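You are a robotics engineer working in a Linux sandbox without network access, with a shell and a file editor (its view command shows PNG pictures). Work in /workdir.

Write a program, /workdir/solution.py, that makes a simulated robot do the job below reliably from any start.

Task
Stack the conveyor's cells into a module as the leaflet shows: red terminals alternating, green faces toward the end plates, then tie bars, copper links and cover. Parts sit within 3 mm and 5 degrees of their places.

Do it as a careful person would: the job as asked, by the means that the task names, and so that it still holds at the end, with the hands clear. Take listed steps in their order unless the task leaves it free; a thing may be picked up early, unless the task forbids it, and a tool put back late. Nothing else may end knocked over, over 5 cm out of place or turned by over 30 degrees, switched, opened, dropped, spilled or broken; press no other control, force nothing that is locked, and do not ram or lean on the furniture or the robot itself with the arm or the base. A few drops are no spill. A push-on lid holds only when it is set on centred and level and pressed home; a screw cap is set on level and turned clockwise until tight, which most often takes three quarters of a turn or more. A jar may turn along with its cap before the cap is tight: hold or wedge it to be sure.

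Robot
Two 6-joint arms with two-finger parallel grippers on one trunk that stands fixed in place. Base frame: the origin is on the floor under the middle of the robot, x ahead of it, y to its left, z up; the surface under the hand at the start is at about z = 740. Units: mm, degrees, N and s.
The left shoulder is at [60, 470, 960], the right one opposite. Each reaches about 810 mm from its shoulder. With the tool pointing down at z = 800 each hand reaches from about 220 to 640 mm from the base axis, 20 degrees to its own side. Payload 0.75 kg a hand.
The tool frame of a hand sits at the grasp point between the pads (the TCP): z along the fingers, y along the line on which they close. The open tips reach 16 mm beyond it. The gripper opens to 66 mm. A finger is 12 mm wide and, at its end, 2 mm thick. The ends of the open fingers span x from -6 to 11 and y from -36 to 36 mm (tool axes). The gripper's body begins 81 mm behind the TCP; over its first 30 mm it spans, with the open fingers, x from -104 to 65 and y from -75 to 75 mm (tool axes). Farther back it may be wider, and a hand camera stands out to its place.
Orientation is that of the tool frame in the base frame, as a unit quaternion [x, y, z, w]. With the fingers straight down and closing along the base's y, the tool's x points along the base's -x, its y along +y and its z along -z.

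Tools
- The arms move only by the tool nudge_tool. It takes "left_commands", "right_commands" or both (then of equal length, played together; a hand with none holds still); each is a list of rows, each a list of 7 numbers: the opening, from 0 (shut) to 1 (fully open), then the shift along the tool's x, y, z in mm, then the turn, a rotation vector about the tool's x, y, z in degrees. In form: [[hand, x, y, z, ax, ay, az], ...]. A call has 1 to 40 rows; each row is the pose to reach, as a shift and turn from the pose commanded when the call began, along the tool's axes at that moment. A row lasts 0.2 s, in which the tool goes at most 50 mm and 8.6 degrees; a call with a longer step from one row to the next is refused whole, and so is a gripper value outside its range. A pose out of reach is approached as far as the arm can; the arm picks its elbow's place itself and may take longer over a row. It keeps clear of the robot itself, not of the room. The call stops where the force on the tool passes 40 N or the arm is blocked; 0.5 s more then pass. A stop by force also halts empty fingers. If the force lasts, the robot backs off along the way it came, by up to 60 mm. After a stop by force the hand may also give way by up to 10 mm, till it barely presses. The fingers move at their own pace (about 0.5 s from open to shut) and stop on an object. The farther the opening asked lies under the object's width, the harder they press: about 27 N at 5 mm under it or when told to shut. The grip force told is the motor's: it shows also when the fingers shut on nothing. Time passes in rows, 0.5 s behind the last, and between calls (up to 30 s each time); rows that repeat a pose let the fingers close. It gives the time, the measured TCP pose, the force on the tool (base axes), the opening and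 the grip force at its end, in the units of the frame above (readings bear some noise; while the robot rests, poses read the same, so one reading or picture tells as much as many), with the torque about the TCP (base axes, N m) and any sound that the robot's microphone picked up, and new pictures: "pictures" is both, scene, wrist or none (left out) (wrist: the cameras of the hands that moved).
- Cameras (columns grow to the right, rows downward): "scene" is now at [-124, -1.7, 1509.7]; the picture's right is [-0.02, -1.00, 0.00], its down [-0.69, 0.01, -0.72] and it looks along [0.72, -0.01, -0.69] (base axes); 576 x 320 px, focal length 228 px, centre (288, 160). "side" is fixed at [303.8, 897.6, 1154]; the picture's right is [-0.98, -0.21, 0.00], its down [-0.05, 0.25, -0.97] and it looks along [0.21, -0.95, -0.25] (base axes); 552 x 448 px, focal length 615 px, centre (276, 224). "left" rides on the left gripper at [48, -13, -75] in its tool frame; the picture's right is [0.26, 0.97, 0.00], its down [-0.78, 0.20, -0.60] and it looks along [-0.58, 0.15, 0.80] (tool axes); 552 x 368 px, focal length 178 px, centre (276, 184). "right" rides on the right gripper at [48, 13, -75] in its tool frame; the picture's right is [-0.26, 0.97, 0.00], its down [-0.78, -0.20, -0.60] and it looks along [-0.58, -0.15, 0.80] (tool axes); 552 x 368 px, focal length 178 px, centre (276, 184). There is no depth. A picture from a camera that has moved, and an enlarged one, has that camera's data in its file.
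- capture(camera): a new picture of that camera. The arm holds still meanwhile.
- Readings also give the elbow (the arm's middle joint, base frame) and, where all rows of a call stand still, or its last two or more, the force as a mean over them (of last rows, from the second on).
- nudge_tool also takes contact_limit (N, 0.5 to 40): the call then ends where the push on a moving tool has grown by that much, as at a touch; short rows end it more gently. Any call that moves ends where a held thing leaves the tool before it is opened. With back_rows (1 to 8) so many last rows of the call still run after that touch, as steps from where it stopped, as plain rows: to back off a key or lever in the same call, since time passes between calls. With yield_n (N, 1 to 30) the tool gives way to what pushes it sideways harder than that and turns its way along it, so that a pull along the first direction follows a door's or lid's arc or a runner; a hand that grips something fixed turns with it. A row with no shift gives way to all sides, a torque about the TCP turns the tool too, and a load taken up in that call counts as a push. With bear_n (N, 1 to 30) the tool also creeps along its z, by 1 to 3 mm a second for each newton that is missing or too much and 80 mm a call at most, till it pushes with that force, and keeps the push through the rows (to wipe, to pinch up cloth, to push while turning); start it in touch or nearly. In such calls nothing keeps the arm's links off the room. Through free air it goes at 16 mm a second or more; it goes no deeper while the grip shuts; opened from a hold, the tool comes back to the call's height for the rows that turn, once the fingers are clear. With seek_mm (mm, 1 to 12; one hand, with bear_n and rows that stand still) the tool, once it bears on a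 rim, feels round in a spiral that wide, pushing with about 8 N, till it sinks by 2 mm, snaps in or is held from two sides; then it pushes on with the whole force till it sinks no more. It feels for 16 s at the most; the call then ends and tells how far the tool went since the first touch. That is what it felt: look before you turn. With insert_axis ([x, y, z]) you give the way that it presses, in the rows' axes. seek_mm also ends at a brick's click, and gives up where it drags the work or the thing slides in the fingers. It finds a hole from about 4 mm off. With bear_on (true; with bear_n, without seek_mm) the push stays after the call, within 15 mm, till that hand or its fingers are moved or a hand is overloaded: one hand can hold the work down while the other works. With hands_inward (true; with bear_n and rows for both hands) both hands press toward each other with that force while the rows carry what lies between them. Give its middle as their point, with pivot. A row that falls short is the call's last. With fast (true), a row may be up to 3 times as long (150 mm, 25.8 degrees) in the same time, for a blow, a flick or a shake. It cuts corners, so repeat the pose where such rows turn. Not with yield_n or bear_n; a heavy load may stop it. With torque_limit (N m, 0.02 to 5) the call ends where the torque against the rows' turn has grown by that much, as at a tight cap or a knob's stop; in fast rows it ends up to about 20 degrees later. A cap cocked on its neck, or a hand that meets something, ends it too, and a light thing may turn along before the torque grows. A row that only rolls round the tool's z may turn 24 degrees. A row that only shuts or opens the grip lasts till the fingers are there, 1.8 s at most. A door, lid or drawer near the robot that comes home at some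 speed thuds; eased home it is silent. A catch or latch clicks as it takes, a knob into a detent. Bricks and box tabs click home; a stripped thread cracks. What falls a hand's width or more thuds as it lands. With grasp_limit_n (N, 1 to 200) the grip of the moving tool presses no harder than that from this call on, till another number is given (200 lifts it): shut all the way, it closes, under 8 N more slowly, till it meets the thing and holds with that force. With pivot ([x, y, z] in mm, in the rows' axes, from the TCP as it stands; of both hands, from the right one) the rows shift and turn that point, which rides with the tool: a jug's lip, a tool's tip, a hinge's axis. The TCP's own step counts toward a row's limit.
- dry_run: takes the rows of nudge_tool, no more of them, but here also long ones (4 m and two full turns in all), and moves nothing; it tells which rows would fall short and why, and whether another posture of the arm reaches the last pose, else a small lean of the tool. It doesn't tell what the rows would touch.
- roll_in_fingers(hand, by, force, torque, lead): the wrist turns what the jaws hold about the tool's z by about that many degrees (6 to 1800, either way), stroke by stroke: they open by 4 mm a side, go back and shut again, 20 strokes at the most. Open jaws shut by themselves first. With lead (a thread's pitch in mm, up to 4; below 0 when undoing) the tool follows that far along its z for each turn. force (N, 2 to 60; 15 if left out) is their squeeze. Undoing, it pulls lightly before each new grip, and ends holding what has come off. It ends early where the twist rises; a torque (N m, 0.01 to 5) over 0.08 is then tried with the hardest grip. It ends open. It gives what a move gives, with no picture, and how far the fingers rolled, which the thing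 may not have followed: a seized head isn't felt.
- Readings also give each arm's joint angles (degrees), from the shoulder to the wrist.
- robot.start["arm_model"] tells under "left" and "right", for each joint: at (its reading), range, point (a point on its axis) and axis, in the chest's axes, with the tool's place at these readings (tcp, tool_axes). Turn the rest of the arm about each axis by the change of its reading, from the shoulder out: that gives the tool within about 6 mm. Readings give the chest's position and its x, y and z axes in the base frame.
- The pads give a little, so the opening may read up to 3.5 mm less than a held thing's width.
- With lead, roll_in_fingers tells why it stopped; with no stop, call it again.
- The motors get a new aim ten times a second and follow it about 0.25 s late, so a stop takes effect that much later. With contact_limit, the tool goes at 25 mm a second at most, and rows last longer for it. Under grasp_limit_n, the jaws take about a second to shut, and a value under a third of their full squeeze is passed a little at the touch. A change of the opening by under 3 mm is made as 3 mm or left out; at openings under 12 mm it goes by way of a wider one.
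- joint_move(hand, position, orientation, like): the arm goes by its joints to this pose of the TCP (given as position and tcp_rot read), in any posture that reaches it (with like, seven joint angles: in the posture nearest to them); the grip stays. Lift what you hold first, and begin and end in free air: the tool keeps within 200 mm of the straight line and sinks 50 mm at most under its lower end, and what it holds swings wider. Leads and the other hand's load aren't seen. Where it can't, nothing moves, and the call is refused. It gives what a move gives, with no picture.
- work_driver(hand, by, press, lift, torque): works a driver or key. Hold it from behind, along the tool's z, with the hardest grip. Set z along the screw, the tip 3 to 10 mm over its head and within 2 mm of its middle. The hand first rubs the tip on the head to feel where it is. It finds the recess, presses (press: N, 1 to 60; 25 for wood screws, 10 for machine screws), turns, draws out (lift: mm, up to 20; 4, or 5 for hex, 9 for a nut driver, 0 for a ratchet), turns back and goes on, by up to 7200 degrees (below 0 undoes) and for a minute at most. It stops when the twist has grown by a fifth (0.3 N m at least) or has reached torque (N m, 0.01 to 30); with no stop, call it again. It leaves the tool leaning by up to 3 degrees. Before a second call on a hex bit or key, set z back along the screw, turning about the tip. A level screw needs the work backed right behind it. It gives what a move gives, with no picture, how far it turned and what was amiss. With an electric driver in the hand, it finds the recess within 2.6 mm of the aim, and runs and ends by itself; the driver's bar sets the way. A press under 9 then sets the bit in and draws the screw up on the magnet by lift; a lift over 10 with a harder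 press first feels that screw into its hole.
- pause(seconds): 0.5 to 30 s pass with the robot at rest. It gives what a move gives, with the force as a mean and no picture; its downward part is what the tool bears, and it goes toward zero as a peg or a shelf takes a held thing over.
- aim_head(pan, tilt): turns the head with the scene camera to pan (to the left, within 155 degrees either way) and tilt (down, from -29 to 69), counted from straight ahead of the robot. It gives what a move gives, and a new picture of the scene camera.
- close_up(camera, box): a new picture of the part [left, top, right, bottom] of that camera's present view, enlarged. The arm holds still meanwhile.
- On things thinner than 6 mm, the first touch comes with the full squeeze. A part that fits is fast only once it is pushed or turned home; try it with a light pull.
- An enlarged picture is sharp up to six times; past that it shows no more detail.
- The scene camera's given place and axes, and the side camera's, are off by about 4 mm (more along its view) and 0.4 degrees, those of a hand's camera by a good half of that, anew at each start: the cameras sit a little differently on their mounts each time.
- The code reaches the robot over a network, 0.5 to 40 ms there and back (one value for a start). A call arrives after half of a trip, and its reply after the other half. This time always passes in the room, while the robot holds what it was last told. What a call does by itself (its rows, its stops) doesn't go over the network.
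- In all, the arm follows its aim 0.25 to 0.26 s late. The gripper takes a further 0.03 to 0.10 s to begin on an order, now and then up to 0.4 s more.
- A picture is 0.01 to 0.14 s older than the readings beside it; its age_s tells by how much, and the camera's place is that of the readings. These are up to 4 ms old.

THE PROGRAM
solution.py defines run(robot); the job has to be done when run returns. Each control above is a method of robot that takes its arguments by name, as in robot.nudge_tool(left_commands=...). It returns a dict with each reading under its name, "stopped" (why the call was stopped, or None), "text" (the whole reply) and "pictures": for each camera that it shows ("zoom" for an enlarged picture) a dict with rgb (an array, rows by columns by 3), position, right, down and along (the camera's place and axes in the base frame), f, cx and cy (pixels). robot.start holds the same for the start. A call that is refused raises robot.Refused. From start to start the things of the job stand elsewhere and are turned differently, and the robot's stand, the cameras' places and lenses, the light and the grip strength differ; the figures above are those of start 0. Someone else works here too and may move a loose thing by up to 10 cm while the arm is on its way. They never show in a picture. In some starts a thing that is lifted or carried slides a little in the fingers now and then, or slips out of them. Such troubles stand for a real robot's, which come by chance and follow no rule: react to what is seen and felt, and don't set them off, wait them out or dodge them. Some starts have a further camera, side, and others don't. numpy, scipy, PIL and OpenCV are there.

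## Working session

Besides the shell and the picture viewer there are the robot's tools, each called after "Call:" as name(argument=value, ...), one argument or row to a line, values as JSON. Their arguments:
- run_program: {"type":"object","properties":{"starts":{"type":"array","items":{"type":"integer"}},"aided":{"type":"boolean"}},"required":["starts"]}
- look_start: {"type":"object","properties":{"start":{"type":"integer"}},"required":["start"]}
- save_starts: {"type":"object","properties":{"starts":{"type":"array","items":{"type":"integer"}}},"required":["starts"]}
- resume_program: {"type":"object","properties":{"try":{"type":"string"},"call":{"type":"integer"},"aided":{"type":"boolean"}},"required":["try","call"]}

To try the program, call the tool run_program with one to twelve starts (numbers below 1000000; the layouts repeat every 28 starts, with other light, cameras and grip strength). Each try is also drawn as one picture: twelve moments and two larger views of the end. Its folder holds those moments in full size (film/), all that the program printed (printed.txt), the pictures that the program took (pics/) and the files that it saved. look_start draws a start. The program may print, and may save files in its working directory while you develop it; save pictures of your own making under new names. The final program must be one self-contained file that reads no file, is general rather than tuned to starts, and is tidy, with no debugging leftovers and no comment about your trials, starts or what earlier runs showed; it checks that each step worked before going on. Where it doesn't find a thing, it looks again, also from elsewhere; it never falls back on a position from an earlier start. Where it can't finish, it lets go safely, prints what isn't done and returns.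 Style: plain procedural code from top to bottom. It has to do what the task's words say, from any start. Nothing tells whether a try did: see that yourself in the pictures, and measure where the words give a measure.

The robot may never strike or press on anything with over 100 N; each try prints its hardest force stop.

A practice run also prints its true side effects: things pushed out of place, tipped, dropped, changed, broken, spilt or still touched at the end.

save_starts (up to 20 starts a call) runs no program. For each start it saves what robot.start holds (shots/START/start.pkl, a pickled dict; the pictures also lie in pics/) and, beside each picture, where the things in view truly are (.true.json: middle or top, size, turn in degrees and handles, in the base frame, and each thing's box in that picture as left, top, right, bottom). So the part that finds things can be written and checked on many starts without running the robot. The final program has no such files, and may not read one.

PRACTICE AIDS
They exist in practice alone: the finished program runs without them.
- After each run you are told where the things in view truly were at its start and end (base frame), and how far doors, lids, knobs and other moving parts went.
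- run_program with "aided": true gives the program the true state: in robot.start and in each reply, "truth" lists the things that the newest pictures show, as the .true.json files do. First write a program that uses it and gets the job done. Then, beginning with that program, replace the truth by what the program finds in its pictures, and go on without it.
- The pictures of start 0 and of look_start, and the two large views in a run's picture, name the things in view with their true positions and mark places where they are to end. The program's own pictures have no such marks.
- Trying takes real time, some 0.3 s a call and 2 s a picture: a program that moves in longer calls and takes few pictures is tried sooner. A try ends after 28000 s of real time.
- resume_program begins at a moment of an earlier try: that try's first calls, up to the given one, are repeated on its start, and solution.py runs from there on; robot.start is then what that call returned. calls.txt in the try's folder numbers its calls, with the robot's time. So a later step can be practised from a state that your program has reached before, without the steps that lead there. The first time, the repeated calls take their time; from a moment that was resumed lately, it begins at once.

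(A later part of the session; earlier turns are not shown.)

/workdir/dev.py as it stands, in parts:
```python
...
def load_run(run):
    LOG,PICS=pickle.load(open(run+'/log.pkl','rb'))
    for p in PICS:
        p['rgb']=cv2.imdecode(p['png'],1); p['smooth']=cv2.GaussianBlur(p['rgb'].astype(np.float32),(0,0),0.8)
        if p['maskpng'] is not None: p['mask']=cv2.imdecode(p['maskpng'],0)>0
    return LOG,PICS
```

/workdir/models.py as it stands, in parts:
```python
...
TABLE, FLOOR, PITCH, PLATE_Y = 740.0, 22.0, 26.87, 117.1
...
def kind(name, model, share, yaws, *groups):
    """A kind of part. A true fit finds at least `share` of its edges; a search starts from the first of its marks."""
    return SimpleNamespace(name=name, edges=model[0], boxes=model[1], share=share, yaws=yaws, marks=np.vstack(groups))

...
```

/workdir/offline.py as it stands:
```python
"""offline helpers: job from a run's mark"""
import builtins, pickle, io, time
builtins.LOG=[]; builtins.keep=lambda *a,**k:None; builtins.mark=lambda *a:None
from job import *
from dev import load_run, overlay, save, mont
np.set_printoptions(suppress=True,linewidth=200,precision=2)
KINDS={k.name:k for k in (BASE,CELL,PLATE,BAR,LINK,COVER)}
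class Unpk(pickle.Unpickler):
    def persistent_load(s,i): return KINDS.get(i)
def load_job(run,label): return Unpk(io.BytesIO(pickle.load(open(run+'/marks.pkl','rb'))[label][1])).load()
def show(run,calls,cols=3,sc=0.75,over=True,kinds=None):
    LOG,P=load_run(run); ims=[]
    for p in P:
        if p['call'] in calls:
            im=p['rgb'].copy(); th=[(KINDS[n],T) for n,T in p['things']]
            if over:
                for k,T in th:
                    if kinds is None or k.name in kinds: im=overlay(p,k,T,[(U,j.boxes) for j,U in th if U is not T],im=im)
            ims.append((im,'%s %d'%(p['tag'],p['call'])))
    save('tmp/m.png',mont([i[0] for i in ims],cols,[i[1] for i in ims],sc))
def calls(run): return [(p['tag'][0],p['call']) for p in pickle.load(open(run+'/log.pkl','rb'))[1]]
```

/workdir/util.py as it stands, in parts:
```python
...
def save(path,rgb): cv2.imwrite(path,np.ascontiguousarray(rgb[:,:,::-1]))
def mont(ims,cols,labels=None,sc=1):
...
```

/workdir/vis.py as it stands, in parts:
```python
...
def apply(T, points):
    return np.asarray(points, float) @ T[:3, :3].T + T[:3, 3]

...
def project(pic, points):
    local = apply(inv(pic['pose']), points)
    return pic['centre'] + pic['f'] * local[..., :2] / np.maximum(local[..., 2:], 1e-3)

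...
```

Call:
run_program(
  starts=[1,2,4,6,7,12,13,15,19,21,24,26],
)

```text
start 1: the program ran to its end; ended at 10 s after 9 calls; force stops 0; side effects: none; picture: runs/022_start1/film.png
truly, at the start (base frame, mm): green-faced short cell middle [333.0, 167.0, 842.0], turned -180.0 degrees; short cell middle [405.0, 167.0, 842.0], turned -180.0 degrees; short cell middle [477.0, 167.0, 842.0], turned -180.0 degrees; short cell middle [549.0, 167.0, 842.0], turned -180.0 degrees; short cell middle [333.0, 333.0, 842.0], turned -180.0 degrees; short cell middle [405.0, 333.0, 842.0], turned -180.0 degrees; short cell middle [549.0, 333.0, 842.0], turned -180.0 degrees; green-faced short cell middle [477.0, 333.0, 842.0], turned -180.0 degrees; eared end plate middle [655.0, -165.0, 802.0], turned 0.0 degrees; tie bar middle [400.0, -455.0, 745.0], turned -90.0 degrees; eared end plate middle [590.0, -58.0, 802.0], turned 5.0 degrees; tie bar middle [454.0, -482.0, 745.0], turned -89.0 degrees; copper link middle [297.0, -157.0, 745.0], turned -64.0 degrees; copper link middle [293.0, -403.0, 745.0], turned 97.0 degrees; copper link middle [299.0, -515.0, 745.0], turned -153.0 degrees; copper link middle [350.0, -643.0, 745.0], turned 8.0 degrees
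truly, at the end (base frame, mm): green-faced short cell middle [333.0, 167.0, 842.0], turned -180.0 degrees; short cell middle [405.0, 167.0, 842.0], turned -180.0 degrees; short cell middle [477.0, 167.0, 842.0], turned -180.0 degrees; short cell middle [549.0, 167.0, 842.0], turned -180.0 degrees; short cell middle [333.0, 333.0, 842.0], turned -180.0 degrees; short cell middle [405.0, 333.0, 842.0], turned -180.0 degrees; short cell middle [549.0, 333.0, 842.0], turned -180.0 degrees; green-faced short cell middle [477.0, 333.0, 842.0], turned -180.0 degrees; eared end plate middle [655.0, -165.0, 802.0], turned 0.0 degrees; tie bar middle [400.0, -455.0, 745.0], turned -90.0 degrees; eared end plate middle [590.0, -58.0, 802.0], turned 5.0 degrees; tie bar middle [454.0, -482.0, 745.0], turned -89.0 degrees; copper link middle [297.0, -157.0, 745.0], turned -64.0 degrees; copper link middle [293.0, -403.0, 745.0], turned 97.0 degrees; copper link middle [299.0, -515.0, 745.0], turned -153.0 degrees; copper link middle [350.0, -643.0, 745.0], turned 8.0 degrees

start 2: the program ran to its end; ended at 9 s after 9 calls; force stops 0; side effects: none; picture: runs/022_start2/film.png
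truly, at the start (base frame, mm): green-faced short cell middle [333.0, 17.0, 842.0], turned -180.0 degrees; short cell middle [405.0, 17.0, 842.0], turned -180.0 degrees; short cell middle [477.0, 17.0, 842.0], turned -180.0 degrees; short cell middle [549.0, 17.0, 842.0], turned -180.0 degrees; short cell middle [333.0, 183.0, 842.0], turned -180.0 degrees; short cell middle [405.0, 183.0, 842.0], turned -180.0 degrees; short cell middle [549.0, 183.0, 842.0], turned -180.0 degrees; green-faced short cell middle [477.0, 183.0, 842.0], turned -180.0 degrees; eared end plate middle [598.0, -389.0, 802.0], turned 0.0 degrees; tie bar middle [407.0, -607.0, 745.0], turned -93.0 degrees; eared end plate middle [656.0, -202.0, 802.0], turned -22.0 degrees; tie bar middle [464.0, -617.0, 745.0], turned -88.0 degrees; copper link middle [288.0, -340.0, 745.0], turned -76.0 degrees; copper link middle [362.0, -591.0, 745.0], turned -97.0 degrees; copper link middle [290.0, -795.0, 745.0], turned 111.0 degrees; copper link middle [311.0, -553.0, 745.0], turned 80.0 degrees
truly, at the end (base frame, mm): green-faced short cell middle [333.0, 17.0, 842.0], turned -180.0 degrees; short cell middle [405.0, 17.0, 842.0], turned -180.0 degrees; short cell middle [477.0, 17.0, 842.0], turned -180.0 degrees; short cell middle [549.0, 17.0, 842.0], turned -180.0 degrees; short cell middle [333.0, 183.0, 842.0], turned -180.0 degrees; short cell middle [405.0, 183.0, 842.0], turned -180.0 degrees; short cell middle [549.0, 183.0, 842.0], turned -180.0 degrees; green-faced short cell middle [477.0, 183.0, 842.0], turned -180.0 degrees; eared end plate middle [598.0, -389.0, 802.0], turned 0.0 degrees; tie bar middle [407.0, -607.0, 745.0], turned -93.0 degrees; eared end plate middle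 [656.0, -202.0, 802.0], turned -22.0 degrees; tie bar middle [464.0, -617.0, 745.0], turned -88.0 degrees; copper link middle [288.0, -340.0, 745.0], turned -76.0 degrees; copper link middle [362.0, -591.0, 745.0], turned -97.0 degrees; copper link middle [290.0, -795.0, 745.0], turned 111.0 degrees; copper link middle [311.0, -553.0, 745.0], turned 80.0 degrees

start 4: the program ran to its end; ended at 10 s after 9 calls; force stops 0; side effects: none; picture: runs/022_start4/film.png
truly, at the start (base frame, mm): green-faced short cell middle [333.0, 267.0, 842.0], turned -180.0 degrees; short cell middle [405.0, 267.0, 842.0], turned -180.0 degrees; short cell middle [477.0, 267.0, 842.0], turned -180.0 degrees; short cell middle [549.0, 267.0, 842.0], turned -180.0 degrees; short cell middle [333.0, 433.0, 842.0], turned -180.0 degrees; short cell middle [405.0, 433.0, 842.0], turned -180.0 degrees; short cell middle [549.0, 433.0, 842.0], turned -180.0 degrees; green-faced short cell middle [477.0, 433.0, 842.0], turned -180.0 degrees; eared end plate middle [664.0, -132.0, 802.0], turned 8.0 degrees; tie bar middle [404.0, -341.0, 745.0], turned -85.0 degrees; eared end plate middle [643.0, 83.0, 802.0], turned -4.0 degrees; tie bar middle [473.0, -335.0, 745.0], turned -82.0 degrees; copper link middle [287.0, -246.0, 745.0], turned 93.0 degrees; copper link middle [318.0, -388.0, 745.0], turned -42.0 degrees; copper link middle [408.0, -579.0, 745.0], turned -176.0 degrees; copper link middle [296.0, -50.0, 745.0], turned -77.0 degrees
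truly, at the end (base frame, mm): green-faced short cell middle [333.0, 267.0, 842.0], turned -180.0 degrees; short cell middle [405.0, 267.0, 842.0], turned -180.0 degrees; short cell middle [477.0, 267.0, 842.0], turned -180.0 degrees; short cell middle [549.0, 267.0, 842.0], turned -180.0 degrees; short cell middle [333.0, 433.0, 842.0], turned -180.0 degrees; short cell middle [405.0, 433.0, 842.0], turned -180.0 degrees; short cell middle [549.0, 433.0, 842.0], turned -180.0 degrees; green-faced short cell middle [477.0, 433.0, 842.0], turned -180.0 degrees; eared end plate middle [664.0, -132.0, 802.0], turned 8.0 degrees; tie bar middle [404.0, -341.0, 745.0], turned -85.0 degrees; eared end plate middle [643.0, 83.0, 802.0], turned -4.0 degrees; tie bar middle [473.0, -335.0, 745.0], turned -82.0 degrees; copper link middle [287.0, -246.0, 745.0], turned 93.0 degrees; copper link middle [318.0, -388.0, 745.0], turned -42.0 degrees; copper link middle [408.0, -579.0, 745.0], turned -176.0 degrees; copper link middle [296.0, -50.0, 745.0], turned -77.0 degrees

start 6: the program ran to its end; ended at 10 s after 9 calls; force stops 0; side effects: none; picture: runs/022_start6/film.png
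truly, at the start (base frame, mm): green-faced short cell middle [333.0, 217.0, 842.0], turned -180.0 degrees; short cell middle [405.0, 217.0, 842.0], turned -180.0 degrees; short cell middle [477.0, 217.0, 842.0], turned -180.0 degrees; short cell middle [549.0, 217.0, 842.0], turned -180.0 degrees; short cell middle [333.0, 383.0, 842.0], turned -180.0 degrees; short cell middle [405.0, 383.0, 842.0], turned -180.0 degrees; short cell middle [549.0, 383.0, 842.0], turned -180.0 degrees; green-faced short cell middle [477.0, 383.0, 842.0], turned -180.0 degrees; eared end plate middle [667.0, -129.0, 802.0], turned 0.0 degrees; tie bar middle [399.0, -389.0, 745.0], turned -86.0 degrees; eared end plate middle [601.0, -31.0, 802.0], turned 12.0 degrees; tie bar middle [448.0, -402.0, 745.0], turned -87.0 degrees; copper link middle [295.0, -239.0, 745.0], turned -73.0 degrees; copper link middle [305.0, -92.0, 745.0], turned 117.0 degrees; copper link middle [323.0, -411.0, 745.0], turned -76.0 degrees; copper link middle [282.0, -488.0, 745.0], turned -83.0 degrees
truly, at the end (base frame, mm): green-faced short cell middle [333.0, 217.0, 842.0], turned -180.0 degrees; short cell middle [405.0, 217.0, 842.0], turned -180.0 degrees; short cell middle [477.0, 217.0, 842.0], turned -180.0 degrees; short cell middle [549.0, 217.0, 842.0], turned -180.0 degrees; short cell middle [333.0, 383.0, 842.0], turned -180.0 degrees; short cell middle [405.0, 383.0, 842.0], turned -180.0 degrees; short cell middle [549.0, 383.0, 842.0], turned -180.0 degrees; green-faced short cell middle [477.0, 383.0, 842.0], turned -180.0 degrees; eared end plate middle [667.0, -129.0, 802.0], turned 0.0 degrees; tie bar middle [399.0, -389.0, 745.0], turned -86.0 degrees; eared end plate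 middle [601.0, -31.0, 802.0], turned 12.0 degrees; tie bar middle [448.0, -402.0, 745.0], turned -87.0 degrees; copper link middle [295.0, -239.0, 745.0], turned -73.0 degrees; copper link middle [305.0, -92.0, 745.0], turned 117.0 degrees; copper link middle [323.0, -411.0, 745.0], turned -76.0 degrees; copper link middle [282.0, -488.0, 745.0], turned -83.0 degrees

start 7: the program ran to its end; ended at 10 s after 9 calls; force stops 0; side effects: none; picture: runs/022_start7/film.png
truly, at the start (base frame, mm): green-faced short cell middle [333.0, 217.0, 842.0], turned -180.0 degrees; short cell middle [405.0, 217.0, 842.0], turned -180.0 degrees; short cell middle [477.0, 217.0, 842.0], turned -180.0 degrees; short cell middle [549.0, 217.0, 842.0], turned -180.0 degrees; short cell middle [333.0, 383.0, 842.0], turned -180.0 degrees; short cell middle [405.0, 383.0, 842.0], turned -180.0 degrees; short cell middle [549.0, 383.0, 842.0], turned -180.0 degrees; green-faced short cell middle [477.0, 383.0, 842.0], turned -180.0 degrees; eared end plate middle [613.0, -184.0, 802.0], turned -6.0 degrees; tie bar middle [358.0, -398.0, 745.0], turned -90.0 degrees; eared end plate middle [611.0, 41.0, 802.0], turned 27.0 degrees; tie bar middle [403.0, -446.0, 745.0], turned -90.0 degrees; copper link middle [266.0, -337.0, 745.0], turned 92.0 degrees; copper link middle [294.0, -123.0, 745.0], turned -114.0 degrees; copper link middle [297.0, -230.0, 745.0], turned 95.0 degrees; copper link middle [320.0, -512.0, 745.0], turned 90.0 degrees
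truly, at the end (base frame, mm): green-faced short cell middle [333.0, 217.0, 842.0], turned -180.0 degrees; short cell middle [405.0, 217.0, 842.0], turned -180.0 degrees; short cell middle [477.0, 217.0, 842.0], turned -180.0 degrees; short cell middle [549.0, 217.0, 842.0], turned -180.0 degrees; short cell middle [333.0, 383.0, 842.0], turned -180.0 degrees; short cell middle [405.0, 383.0, 842.0], turned -180.0 degrees; short cell middle [549.0, 383.0, 842.0], turned -180.0 degrees; green-faced short cell middle [477.0, 383.0, 842.0], turned -180.0 degrees; eared end plate middle [613.0, -184.0, 802.0], turned -6.0 degrees; tie bar middle [358.0, -398.0, 745.0], turned -90.0 degrees; eared end plate middle [611.0, 41.0, 802.0], turned 27.0 degrees; tie bar middle [403.0, -446.0, 745.0], turned -90.0 degrees; copper link middle [266.0, -337.0, 745.0], turned 92.0 degrees; copper link middle [294.0, -123.0, 745.0], turned -114.0 degrees; copper link middle [297.0, -230.0, 745.0], turned 95.0 degrees; copper link middle [320.0, -512.0, 745.0], turned 90.0 degrees

start 12: the program ran to its end; ended at 8 s after 9 calls; force stops 0; side effects: none; picture: runs/022_start12/film.png
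truly, at the start (base frame, mm): green-faced short cell middle [383.0, 17.0, 842.0], turned -180.0 degrees; short cell middle [455.0, 17.0, 842.0], turned -180.0 degrees; short cell middle [527.0, 17.0, 842.0], turned -180.0 degrees; short cell middle [599.0, 17.0, 842.0], turned -180.0 degrees; short cell middle [383.0, 183.0, 842.0], turned -180.0 degrees; short cell middle [455.0, 183.0, 842.0], turned -180.0 degrees; short cell middle [599.0, 183.0, 842.0], turned -180.0 degrees; green-faced short cell middle [527.0, 183.0, 842.0], turned -180.0 degrees; eared end plate middle [661.0, -400.0, 802.0], turned 17.0 degrees; tie bar middle [435.0, -624.0, 745.0], turned -91.0 degrees; eared end plate middle [668.0, -153.0, 802.0], turned -16.0 degrees; tie bar middle [556.0, -592.0, 745.0], turned -79.0 degrees; copper link middle [352.0, -266.0, 745.0], turned -117.0 degrees; copper link middle [370.0, -508.0, 745.0], turned 114.0 degrees; copper link middle [321.0, -723.0, 745.0], turned -66.0 degrees; copper link middle [351.0, -830.0, 745.0], turned -57.0 degrees
truly, at the end (base frame, mm): green-faced short cell middle [383.0, 17.0, 842.0], turned -180.0 degrees; short cell middle [455.0, 17.0, 842.0], turned -180.0 degrees; short cell middle [527.0, 17.0, 842.0], turned -180.0 degrees; short cell middle [599.0, 17.0, 842.0], turned -180.0 degrees; short cell middle [383.0, 183.0, 842.0], turned -180.0 degrees; short cell middle [455.0, 183.0, 842.0], turned -180.0 degrees; short cell middle [599.0, 183.0, 842.0], turned -180.0 degrees; green-faced short cell middle [527.0, 183.0, 842.0], turned -180.0 degrees; eared end plate middle [661.0, -400.0, 802.0], turned 17.0 degrees; tie bar middle [435.0, -624.0, 745.0], turned -91.0 degrees; eared end plate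 middle [668.0, -153.0, 802.0], turned -16.0 degrees; tie bar middle [556.0, -592.0, 745.0], turned -79.0 degrees; copper link middle [352.0, -266.0, 745.0], turned -117.0 degrees; copper link middle [370.0, -508.0, 745.0], turned 114.0 degrees; copper link middle [321.0, -723.0, 745.0], turned -66.0 degrees; copper link middle [351.0, -830.0, 745.0], turned -57.0 degrees

start 13: the program ran to its end; ended at 10 s after 9 calls; force stops 0; side effects: none; picture: runs/022_start13/film.png
truly, at the start (base frame, mm): green-faced short cell middle [333.0, 267.0, 842.0], turned -180.0 degrees; short cell middle [405.0, 267.0, 842.0], turned -180.0 degrees; short cell middle [477.0, 267.0, 842.0], turned -180.0 degrees; short cell middle [549.0, 267.0, 842.0], turned -180.0 degrees; short cell middle [333.0, 433.0, 842.0], turned -180.0 degrees; short cell middle [405.0, 433.0, 842.0], turned -180.0 degrees; short cell middle [549.0, 433.0, 842.0], turned -180.0 degrees; green-faced short cell middle [477.0, 433.0, 842.0], turned -180.0 degrees; eared end plate middle [655.0, -98.0, 802.0], turned 8.0 degrees; tie bar middle [400.0, -355.0, 745.0], turned -90.0 degrees; eared end plate middle [634.0, 103.0, 802.0], turned -2.0 degrees; tie bar middle [446.0, -377.0, 745.0], turned -88.0 degrees; copper link middle [281.0, -426.0, 745.0], turned -117.0 degrees; copper link middle [302.0, -101.0, 745.0], turned 56.0 degrees; copper link middle [291.0, -351.0, 745.0], turned 17.0 degrees; copper link middle [318.0, -519.0, 745.0], turned 113.0 degrees
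truly, at the end (base frame, mm): green-faced short cell middle [333.0, 267.0, 842.0], turned -180.0 degrees; short cell middle [405.0, 267.0, 842.0], turned -180.0 degrees; short cell middle [477.0, 267.0, 842.0], turned -180.0 degrees; short cell middle [549.0, 267.0, 842.0], turned -180.0 degrees; short cell middle [333.0, 433.0, 842.0], turned -180.0 degrees; short cell middle [405.0, 433.0, 842.0], turned -180.0 degrees; short cell middle [549.0, 433.0, 842.0], turned -180.0 degrees; green-faced short cell middle [477.0, 433.0, 842.0], turned -180.0 degrees; eared end plate middle [655.0, -98.0, 802.0], turned 8.0 degrees; tie bar middle [400.0, -355.0, 745.0], turned -90.0 degrees; eared end plate middle [634.0, 103.0, 802.0], turned -2.0 degrees; tie bar middle [446.0, -377.0, 745.0], turned -88.0 degrees; copper link middle [281.0, -426.0, 745.0], turned -117.0 degrees; copper link middle [302.0, -101.0, 745.0], turned 56.0 degrees; copper link middle [291.0, -351.0, 745.0], turned 17.0 degrees; copper link middle [318.0, -519.0, 745.0], turned 113.0 degrees

start 15: the program ran to its end; ended at 10 s after 9 calls; force stops 0; side effects: none; picture: runs/022_start15/film.png
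truly, at the start (base frame, mm): green-faced short cell middle [333.0, 167.0, 842.0], turned -180.0 degrees; short cell middle [405.0, 167.0, 842.0], turned -180.0 degrees; short cell middle [477.0, 167.0, 842.0], turned -180.0 degrees; short cell middle [549.0, 167.0, 842.0], turned -180.0 degrees; short cell middle [333.0, 333.0, 842.0], turned -180.0 degrees; short cell middle [405.0, 333.0, 842.0], turned -180.0 degrees; short cell middle [549.0, 333.0, 842.0], turned -180.0 degrees; green-faced short cell middle [477.0, 333.0, 842.0], turned -180.0 degrees; eared end plate middle [644.0, -226.0, 802.0], turned -24.0 degrees; tie bar middle [394.0, -452.0, 745.0], turned -89.0 degrees; eared end plate middle [636.0, -20.0, 802.0], turned -16.0 degrees; tie bar middle [481.0, -454.0, 745.0], turned -85.0 degrees; copper link middle [302.0, -278.0, 745.0], turned -98.0 degrees; copper link middle [359.0, -541.0, 745.0], turned 90.0 degrees; copper link middle [356.0, -626.0, 745.0], turned 115.0 degrees; copper link middle [418.0, -644.0, 745.0], turned 173.0 degrees
truly, at the end (base frame, mm): green-faced short cell middle [333.0, 167.0, 842.0], turned -180.0 degrees; short cell middle [405.0, 167.0, 842.0], turned -180.0 degrees; short cell middle [477.0, 167.0, 842.0], turned -180.0 degrees; short cell middle [549.0, 167.0, 842.0], turned -180.0 degrees; short cell middle [333.0, 333.0, 842.0], turned -180.0 degrees; short cell middle [405.0, 333.0, 842.0], turned -180.0 degrees; short cell middle [549.0, 333.0, 842.0], turned -180.0 degrees; green-faced short cell middle [477.0, 333.0, 842.0], turned -180.0 degrees; eared end plate middle [644.0, -226.0, 802.0], turned -24.0 degrees; tie bar middle [394.0, -452.0, 745.0], turned -89.0 degrees; eared end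 plate middle [636.0, -20.0, 802.0], turned -16.0 degrees; tie bar middle [481.0, -454.0, 745.0], turned -85.0 degrees; copper link middle [302.0, -278.0, 745.0], turned -98.0 degrees; copper link middle [359.0, -541.0, 745.0], turned 90.0 degrees; copper link middle [356.0, -626.0, 745.0], turned 115.0 degrees; copper link middle [418.0, -644.0, 745.0], turned 173.0 degrees

start 19: the program ran to its end; ended at 9 s after 9 calls; force stops 0; side effects: none; picture: runs/022_start19/film.png
truly, at the start (base frame, mm): green-faced short cell middle [383.0, 67.0, 842.0], turned -180.0 degrees; short cell middle [455.0, 67.0, 842.0], turned -180.0 degrees; short cell middle [527.0, 67.0, 842.0], turned -180.0 degrees; short cell middle [599.0, 67.0, 842.0], turned -180.0 degrees; short cell middle [383.0, 233.0, 842.0], turned -180.0 degrees; short cell middle [455.0, 233.0, 842.0], turned -180.0 degrees; short cell middle [599.0, 233.0, 842.0], turned -180.0 degrees; green-faced short cell middle [527.0, 233.0, 842.0], turned -180.0 degrees; eared end plate middle [697.0, -340.0, 802.0], turned -7.0 degrees; tie bar middle [388.0, -449.0, 745.0], turned -92.0 degrees; eared end plate middle [703.0, -131.0, 802.0], turned -21.0 degrees; tie bar middle [498.0, -582.0, 745.0], turned -89.0 degrees; copper link middle [444.0, -435.0, 745.0], turned 6.0 degrees; copper link middle [443.0, -504.0, 745.0], turned -99.0 degrees; copper link middle [446.0, -582.0, 745.0], turned -146.0 degrees; copper link middle [440.0, -724.0, 745.0], turned -139.0 degrees
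truly, at the end (base frame, mm): green-faced short cell middle [383.0, 67.0, 842.0], turned -180.0 degrees; short cell middle [455.0, 67.0, 842.0], turned -180.0 degrees; short cell middle [527.0, 67.0, 842.0], turned -180.0 degrees; short cell middle [599.0, 67.0, 842.0], turned -180.0 degrees; short cell middle [383.0, 233.0, 842.0], turned -180.0 degrees; short cell middle [455.0, 233.0, 842.0], turned -180.0 degrees; short cell middle [599.0, 233.0, 842.0], turned -180.0 degrees; green-faced short cell middle [527.0, 233.0, 842.0], turned -180.0 degrees; eared end plate middle [697.0, -340.0, 802.0], turned -7.0 degrees; tie bar middle [388.0, -449.0, 745.0], turned -92.0 degrees; eared end plate middle [703.0, -131.0, 802.0], turned -21.0 degrees; tie bar middle [498.0, -582.0, 745.0], turned -89.0 degrees; copper link middle [444.0, -435.0, 745.0], turned 6.0 degrees; copper link middle [443.0, -504.0, 745.0], turned -99.0 degrees; copper link middle [446.0, -582.0, 745.0], turned -146.0 degrees; copper link middle [440.0, -724.0, 745.0], turned -139.0 degrees

start 21: the program ran to its end; ended at 10 s after 9 calls; force stops 0; side effects: none; picture: runs/022_start21/film.png
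truly, at the start (base frame, mm): green-faced short cell middle [333.0, 167.0, 842.0], turned -180.0 degrees; short cell middle [405.0, 167.0, 842.0], turned -180.0 degrees; short cell middle [477.0, 167.0, 842.0], turned -180.0 degrees; short cell middle [549.0, 167.0, 842.0], turned -180.0 degrees; short cell middle [333.0, 333.0, 842.0], turned -180.0 degrees; short cell middle [405.0, 333.0, 842.0], turned -180.0 degrees; short cell middle [549.0, 333.0, 842.0], turned -180.0 degrees; green-faced short cell middle [477.0, 333.0, 842.0], turned -180.0 degrees; eared end plate middle [672.0, -150.0, 802.0], turned -3.0 degrees; tie bar middle [517.0, -458.0, 745.0], turned -84.0 degrees; eared end plate middle [625.0, 3.0, 802.0], turned 3.0 degrees; tie bar middle [441.0, -471.0, 745.0], turned -87.0 degrees; copper link middle [304.0, -332.0, 745.0], turned -36.0 degrees; copper link middle [340.0, -427.0, 745.0], turned -158.0 degrees; copper link middle [392.0, -556.0, 745.0], turned 112.0 degrees; copper link middle [319.0, -546.0, 745.0], turned 58.0 degrees
truly, at the end (base frame, mm): green-faced short cell middle [333.0, 167.0, 842.0], turned -180.0 degrees; short cell middle [405.0, 167.0, 842.0], turned -180.0 degrees; short cell middle [477.0, 167.0, 842.0], turned -180.0 degrees; short cell middle [549.0, 167.0, 842.0], turned -180.0 degrees; short cell middle [333.0, 333.0, 842.0], turned -180.0 degrees; short cell middle [405.0, 333.0, 842.0], turned -180.0 degrees; short cell middle [549.0, 333.0, 842.0], turned -180.0 degrees; green-faced short cell middle [477.0, 333.0, 842.0], turned -180.0 degrees; eared end plate middle [672.0, -150.0, 802.0], turned -3.0 degrees; tie bar middle [517.0, -458.0, 745.0], turned -84.0 degrees; eared end plate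 middle [625.0, 3.0, 802.0], turned 3.0 degrees; tie bar middle [441.0, -471.0, 745.0], turned -87.0 degrees; copper link middle [304.0, -332.0, 745.0], turned -36.0 degrees; copper link middle [340.0, -427.0, 745.0], turned -158.0 degrees; copper link middle [392.0, -556.0, 745.0], turned 112.0 degrees; copper link middle [319.0, -546.0, 745.0], turned 58.0 degrees

start 24: the program ran to its end; ended at 10 s after 9 calls; force stops 0; side effects: none; picture: runs/022_start24/film.png
truly, at the start (base frame, mm): green-faced short cell middle [333.0, 167.0, 842.0], turned -180.0 degrees; short cell middle [405.0, 167.0, 842.0], turned -180.0 degrees; short cell middle [477.0, 167.0, 842.0], turned -180.0 degrees; short cell middle [549.0, 167.0, 842.0], turned -180.0 degrees; short cell middle [333.0, 333.0, 842.0], turned -180.0 degrees; short cell middle [405.0, 333.0, 842.0], turned -180.0 degrees; short cell middle [549.0, 333.0, 842.0], turned -180.0 degrees; green-faced short cell middle [477.0, 333.0, 842.0], turned -180.0 degrees; eared end plate middle [658.0, -207.0, 802.0], turned -10.0 degrees; tie bar middle [386.0, -442.0, 745.0], turned -87.0 degrees; eared end plate middle [650.0, -21.0, 802.0], turned -16.0 degrees; tie bar middle [470.0, -490.0, 745.0], turned -87.0 degrees; copper link middle [287.0, -150.0, 745.0], turned 21.0 degrees; copper link middle [308.0, -381.0, 745.0], turned -65.0 degrees; copper link middle [409.0, -650.0, 745.0], turned 48.0 degrees; copper link middle [344.0, -688.0, 745.0], turned -8.0 degrees
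truly, at the end (base frame, mm): green-faced short cell middle [333.0, 167.0, 842.0], turned -180.0 degrees; short cell middle [405.0, 167.0, 842.0], turned -180.0 degrees; short cell middle [477.0, 167.0, 842.0], turned -180.0 degrees; short cell middle [549.0, 167.0, 842.0], turned -180.0 degrees; short cell middle [333.0, 333.0, 842.0], turned -180.0 degrees; short cell middle [405.0, 333.0, 842.0], turned -180.0 degrees; short cell middle [549.0, 333.0, 842.0], turned -180.0 degrees; green-faced short cell middle [477.0, 333.0, 842.0], turned -180.0 degrees; eared end plate middle [658.0, -207.0, 802.0], turned -10.0 degrees; tie bar middle [386.0, -442.0, 745.0], turned -87.0 degrees; eared end plate middle [650.0, -21.0, 802.0], turned -16.0 degrees; tie bar middle [470.0, -490.0, 745.0], turned -87.0 degrees; copper link middle [287.0, -150.0, 745.0], turned 21.0 degrees; copper link middle [308.0, -381.0, 745.0], turned -65.0 degrees; copper link middle [409.0, -650.0, 745.0], turned 48.0 degrees; copper link middle [344.0, -688.0, 745.0], turned -8.0 degrees

start 26: the program ran to its end; ended at 9 s after 9 calls; force stops 0; side effects: none; picture: runs/022_start26/film.png
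truly, at the start (base frame, mm): green-faced short cell middle [383.0, 67.0, 842.0], turned -180.0 degrees; short cell middle [455.0, 67.0, 842.0], turned -180.0 degrees; short cell middle [527.0, 67.0, 842.0], turned -180.0 degrees; short cell middle [599.0, 67.0, 842.0], turned -180.0 degrees; short cell middle [383.0, 233.0, 842.0], turned -180.0 degrees; short cell middle [455.0, 233.0, 842.0], turned -180.0 degrees; short cell middle [599.0, 233.0, 842.0], turned -180.0 degrees; green-faced short cell middle [527.0, 233.0, 842.0], turned -180.0 degrees; eared end plate middle [714.0, -287.0, 802.0], turned 9.0 degrees; tie bar middle [450.0, -555.0, 745.0], turned -90.0 degrees; eared end plate middle [683.0, -90.0, 802.0], turned -7.0 degrees; tie bar middle [541.0, -605.0, 745.0], turned 96.0 degrees; copper link middle [368.0, -419.0, 745.0], turned 155.0 degrees; copper link middle [376.0, -784.0, 745.0], turned 151.0 degrees; copper link middle [557.0, -432.0, 745.0], turned -18.0 degrees; copper link middle [457.0, -755.0, 745.0], turned 16.0 degrees
truly, at the end (base frame, mm): green-faced short cell middle [383.0, 67.0, 842.0], turned -180.0 degrees; short cell middle [455.0, 67.0, 842.0], turned -180.0 degrees; short cell middle [527.0, 67.0, 842.0], turned -180.0 degrees; short cell middle [599.0, 67.0, 842.0], turned -180.0 degrees; short cell middle [383.0, 233.0, 842.0], turned -180.0 degrees; short cell middle [455.0, 233.0, 842.0], turned -180.0 degrees; short cell middle [599.0, 233.0, 842.0], turned -180.0 degrees; green-faced short cell middle [527.0, 233.0, 842.0], turned -180.0 degrees; eared end plate middle [714.0, -287.0, 802.0], turned 9.0 degrees; tie bar middle [450.0, -555.0, 745.0], turned -90.0 degrees; eared end plate middle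 [683.0, -90.0, 802.0], turned -7.0 degrees; tie bar middle [541.0, -605.0, 745.0], turned 96.0 degrees; copper link middle [368.0, -419.0, 745.0], turned 155.0 degrees; copper link middle [376.0, -784.0, 745.0], turned 151.0 degrees; copper link middle [557.0, -432.0, 745.0], turned -18.0 degrees; copper link middle [457.0, -755.0, 745.0], turned 16.0 degrees
```

```bash
cd /workdir && for s in 1 2 4 6 7 12 13 15 19 21 24 26; do echo -n "$s: "; grep -v '==' runs/022_start$s/out.txt | sed 's/np.False_/0/g;s/np.True_/1/g' | tr '\n' ' '; echo; done; python3 - <<'E'
from offline import *
ims=[]
for s in (2,4,15,26):
    L,P=load_run('runs/022_start%d'%s); job=load_job('runs/022_start%d'%s,'end')
    # top view mosaic
    xs,ys=np.meshgrid(np.arange(850,200,-1.5),np.arange(550,-1000,-1.5),indexing='ij'); pts=np.stack([xs,ys,0*xs+TABLE],-1); im=np.zeros(xs.shape+(3,),np.uint8)
    for p in P[1:]:
        uv=project(p,pts).astype(np.float32); w=cv2.remap(p['rgb'],uv[...,0],uv[...,1],cv2.INTER_LINEAR); m=w.any(2); im[m]=w[m]
    for t in job.things:
        for b in t.kind.boxes[:1]:
            c=apply(t.pose,[(b[0][0],b[0][1],0),(b[1][0],b[0][1],0),(b[1][0],b[1][1],0),(b[0][0],b[1][1],0)])
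            cv2.polylines(im,[np.int32(np.c_[(550-c[:,1])/1.5,(850-c[:,0])/1.5])],True,(255,255,0),1)
    ims.append(im)
save('tmp/m.png',mont(ims,2,['2','4','15','26'],0.8))
E
```

```text
1: cell 8 end plate 2 cover 1 tie bar 2 copper link 7 table [[-193.0, -514.0], [241.0, 175.0]] green [0, 0, 0, 0, 0, 0, 1, 1] 
2:    >> 1 nudge_tool left hand out of reach, approached as far as the arm can: row 2 (row 2: the arm is stretched; short by 9.0 mm and 0.0 degrees) cell 8 end plate 2 cover 1 tie bar 2 copper link 6 table [[-193.0, -529.0], [238.0, 175.0]] green [0, 0, 0, 1, 0, 0, 1, 0] 
4: cell 8 end plate 2 cover 1 tie bar 2 copper link 7 table [[-193.0, -549.0], [231.0, 208.0]] green [0, 0, 0, 0, 1, 0, 0, 1] 
6: cell 8 end plate 2 cover 1 tie bar 2 copper link 7 table [[-193.0, -543.0], [230.0, 174.0]] green [0, 0, 1, 0, 0, 0, 1, 0] 
7: cell 8 end plate 2 cover 1 tie bar 2 copper link 7 table [[-193.0, -522.0], [230.0, 209.0]] green [0, 0, 0, 0, 0, 0, 1, 1] 
12: cell 8 end plate 2 cover 1 tie bar 2 copper link 7 table [[-193.0, -564.0], [230.0, 221.0]] green [0, 0, 0, 0, 0, 0, 1, 1] 
13: cell 8 end plate 2 cover 1 tie bar 2 copper link 7 table [[-193.0, -553.0], [230.0, 228.0]] green [0, 0, 1, 0, 0, 0, 0, 1] 
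15: cell 8 end plate 2 cover 1 tie bar 2 copper link 7 table [[-193.0, -528.0], [230.0, 203.0]] green [0, 0, 1, 0, 1, 0, 0, 0] 
19:    >> 1 nudge_tool left hand out of reach, approached as far as the arm can: row 2 (row 2: the arm is stretched; short by 8.0 mm and 0.0 degrees) cell 8 end plate 2 cover 1 tie bar 2 copper link 7 table [[-97.0, -525.0], [235.0, 190.0]] green [1, 0, 0, 0, 0, 0, 0, 1] 
21: cell 8 end plate 2 cover 1 tie bar 2 copper link 7 table [[-193.0, -541.0], [284.0, 228.0]] green [0, 0, 0, 0, 0, 1, 0, 1] 
24: cell 8 end plate 2 cover 1 tie bar 2 copper link 7 table [[-193.0, -560.0], [230.0, 203.0]] green [0, 0, 0, 0, 0, 0, 1, 1] 
26: cell 8 end plate 2 cover 1 tie bar 2 copper link 7 table [[-193.0, -561.0], [232.0, 236.0]] green [0, 1, 0, 0, 0, 0, 0, 1] 
```

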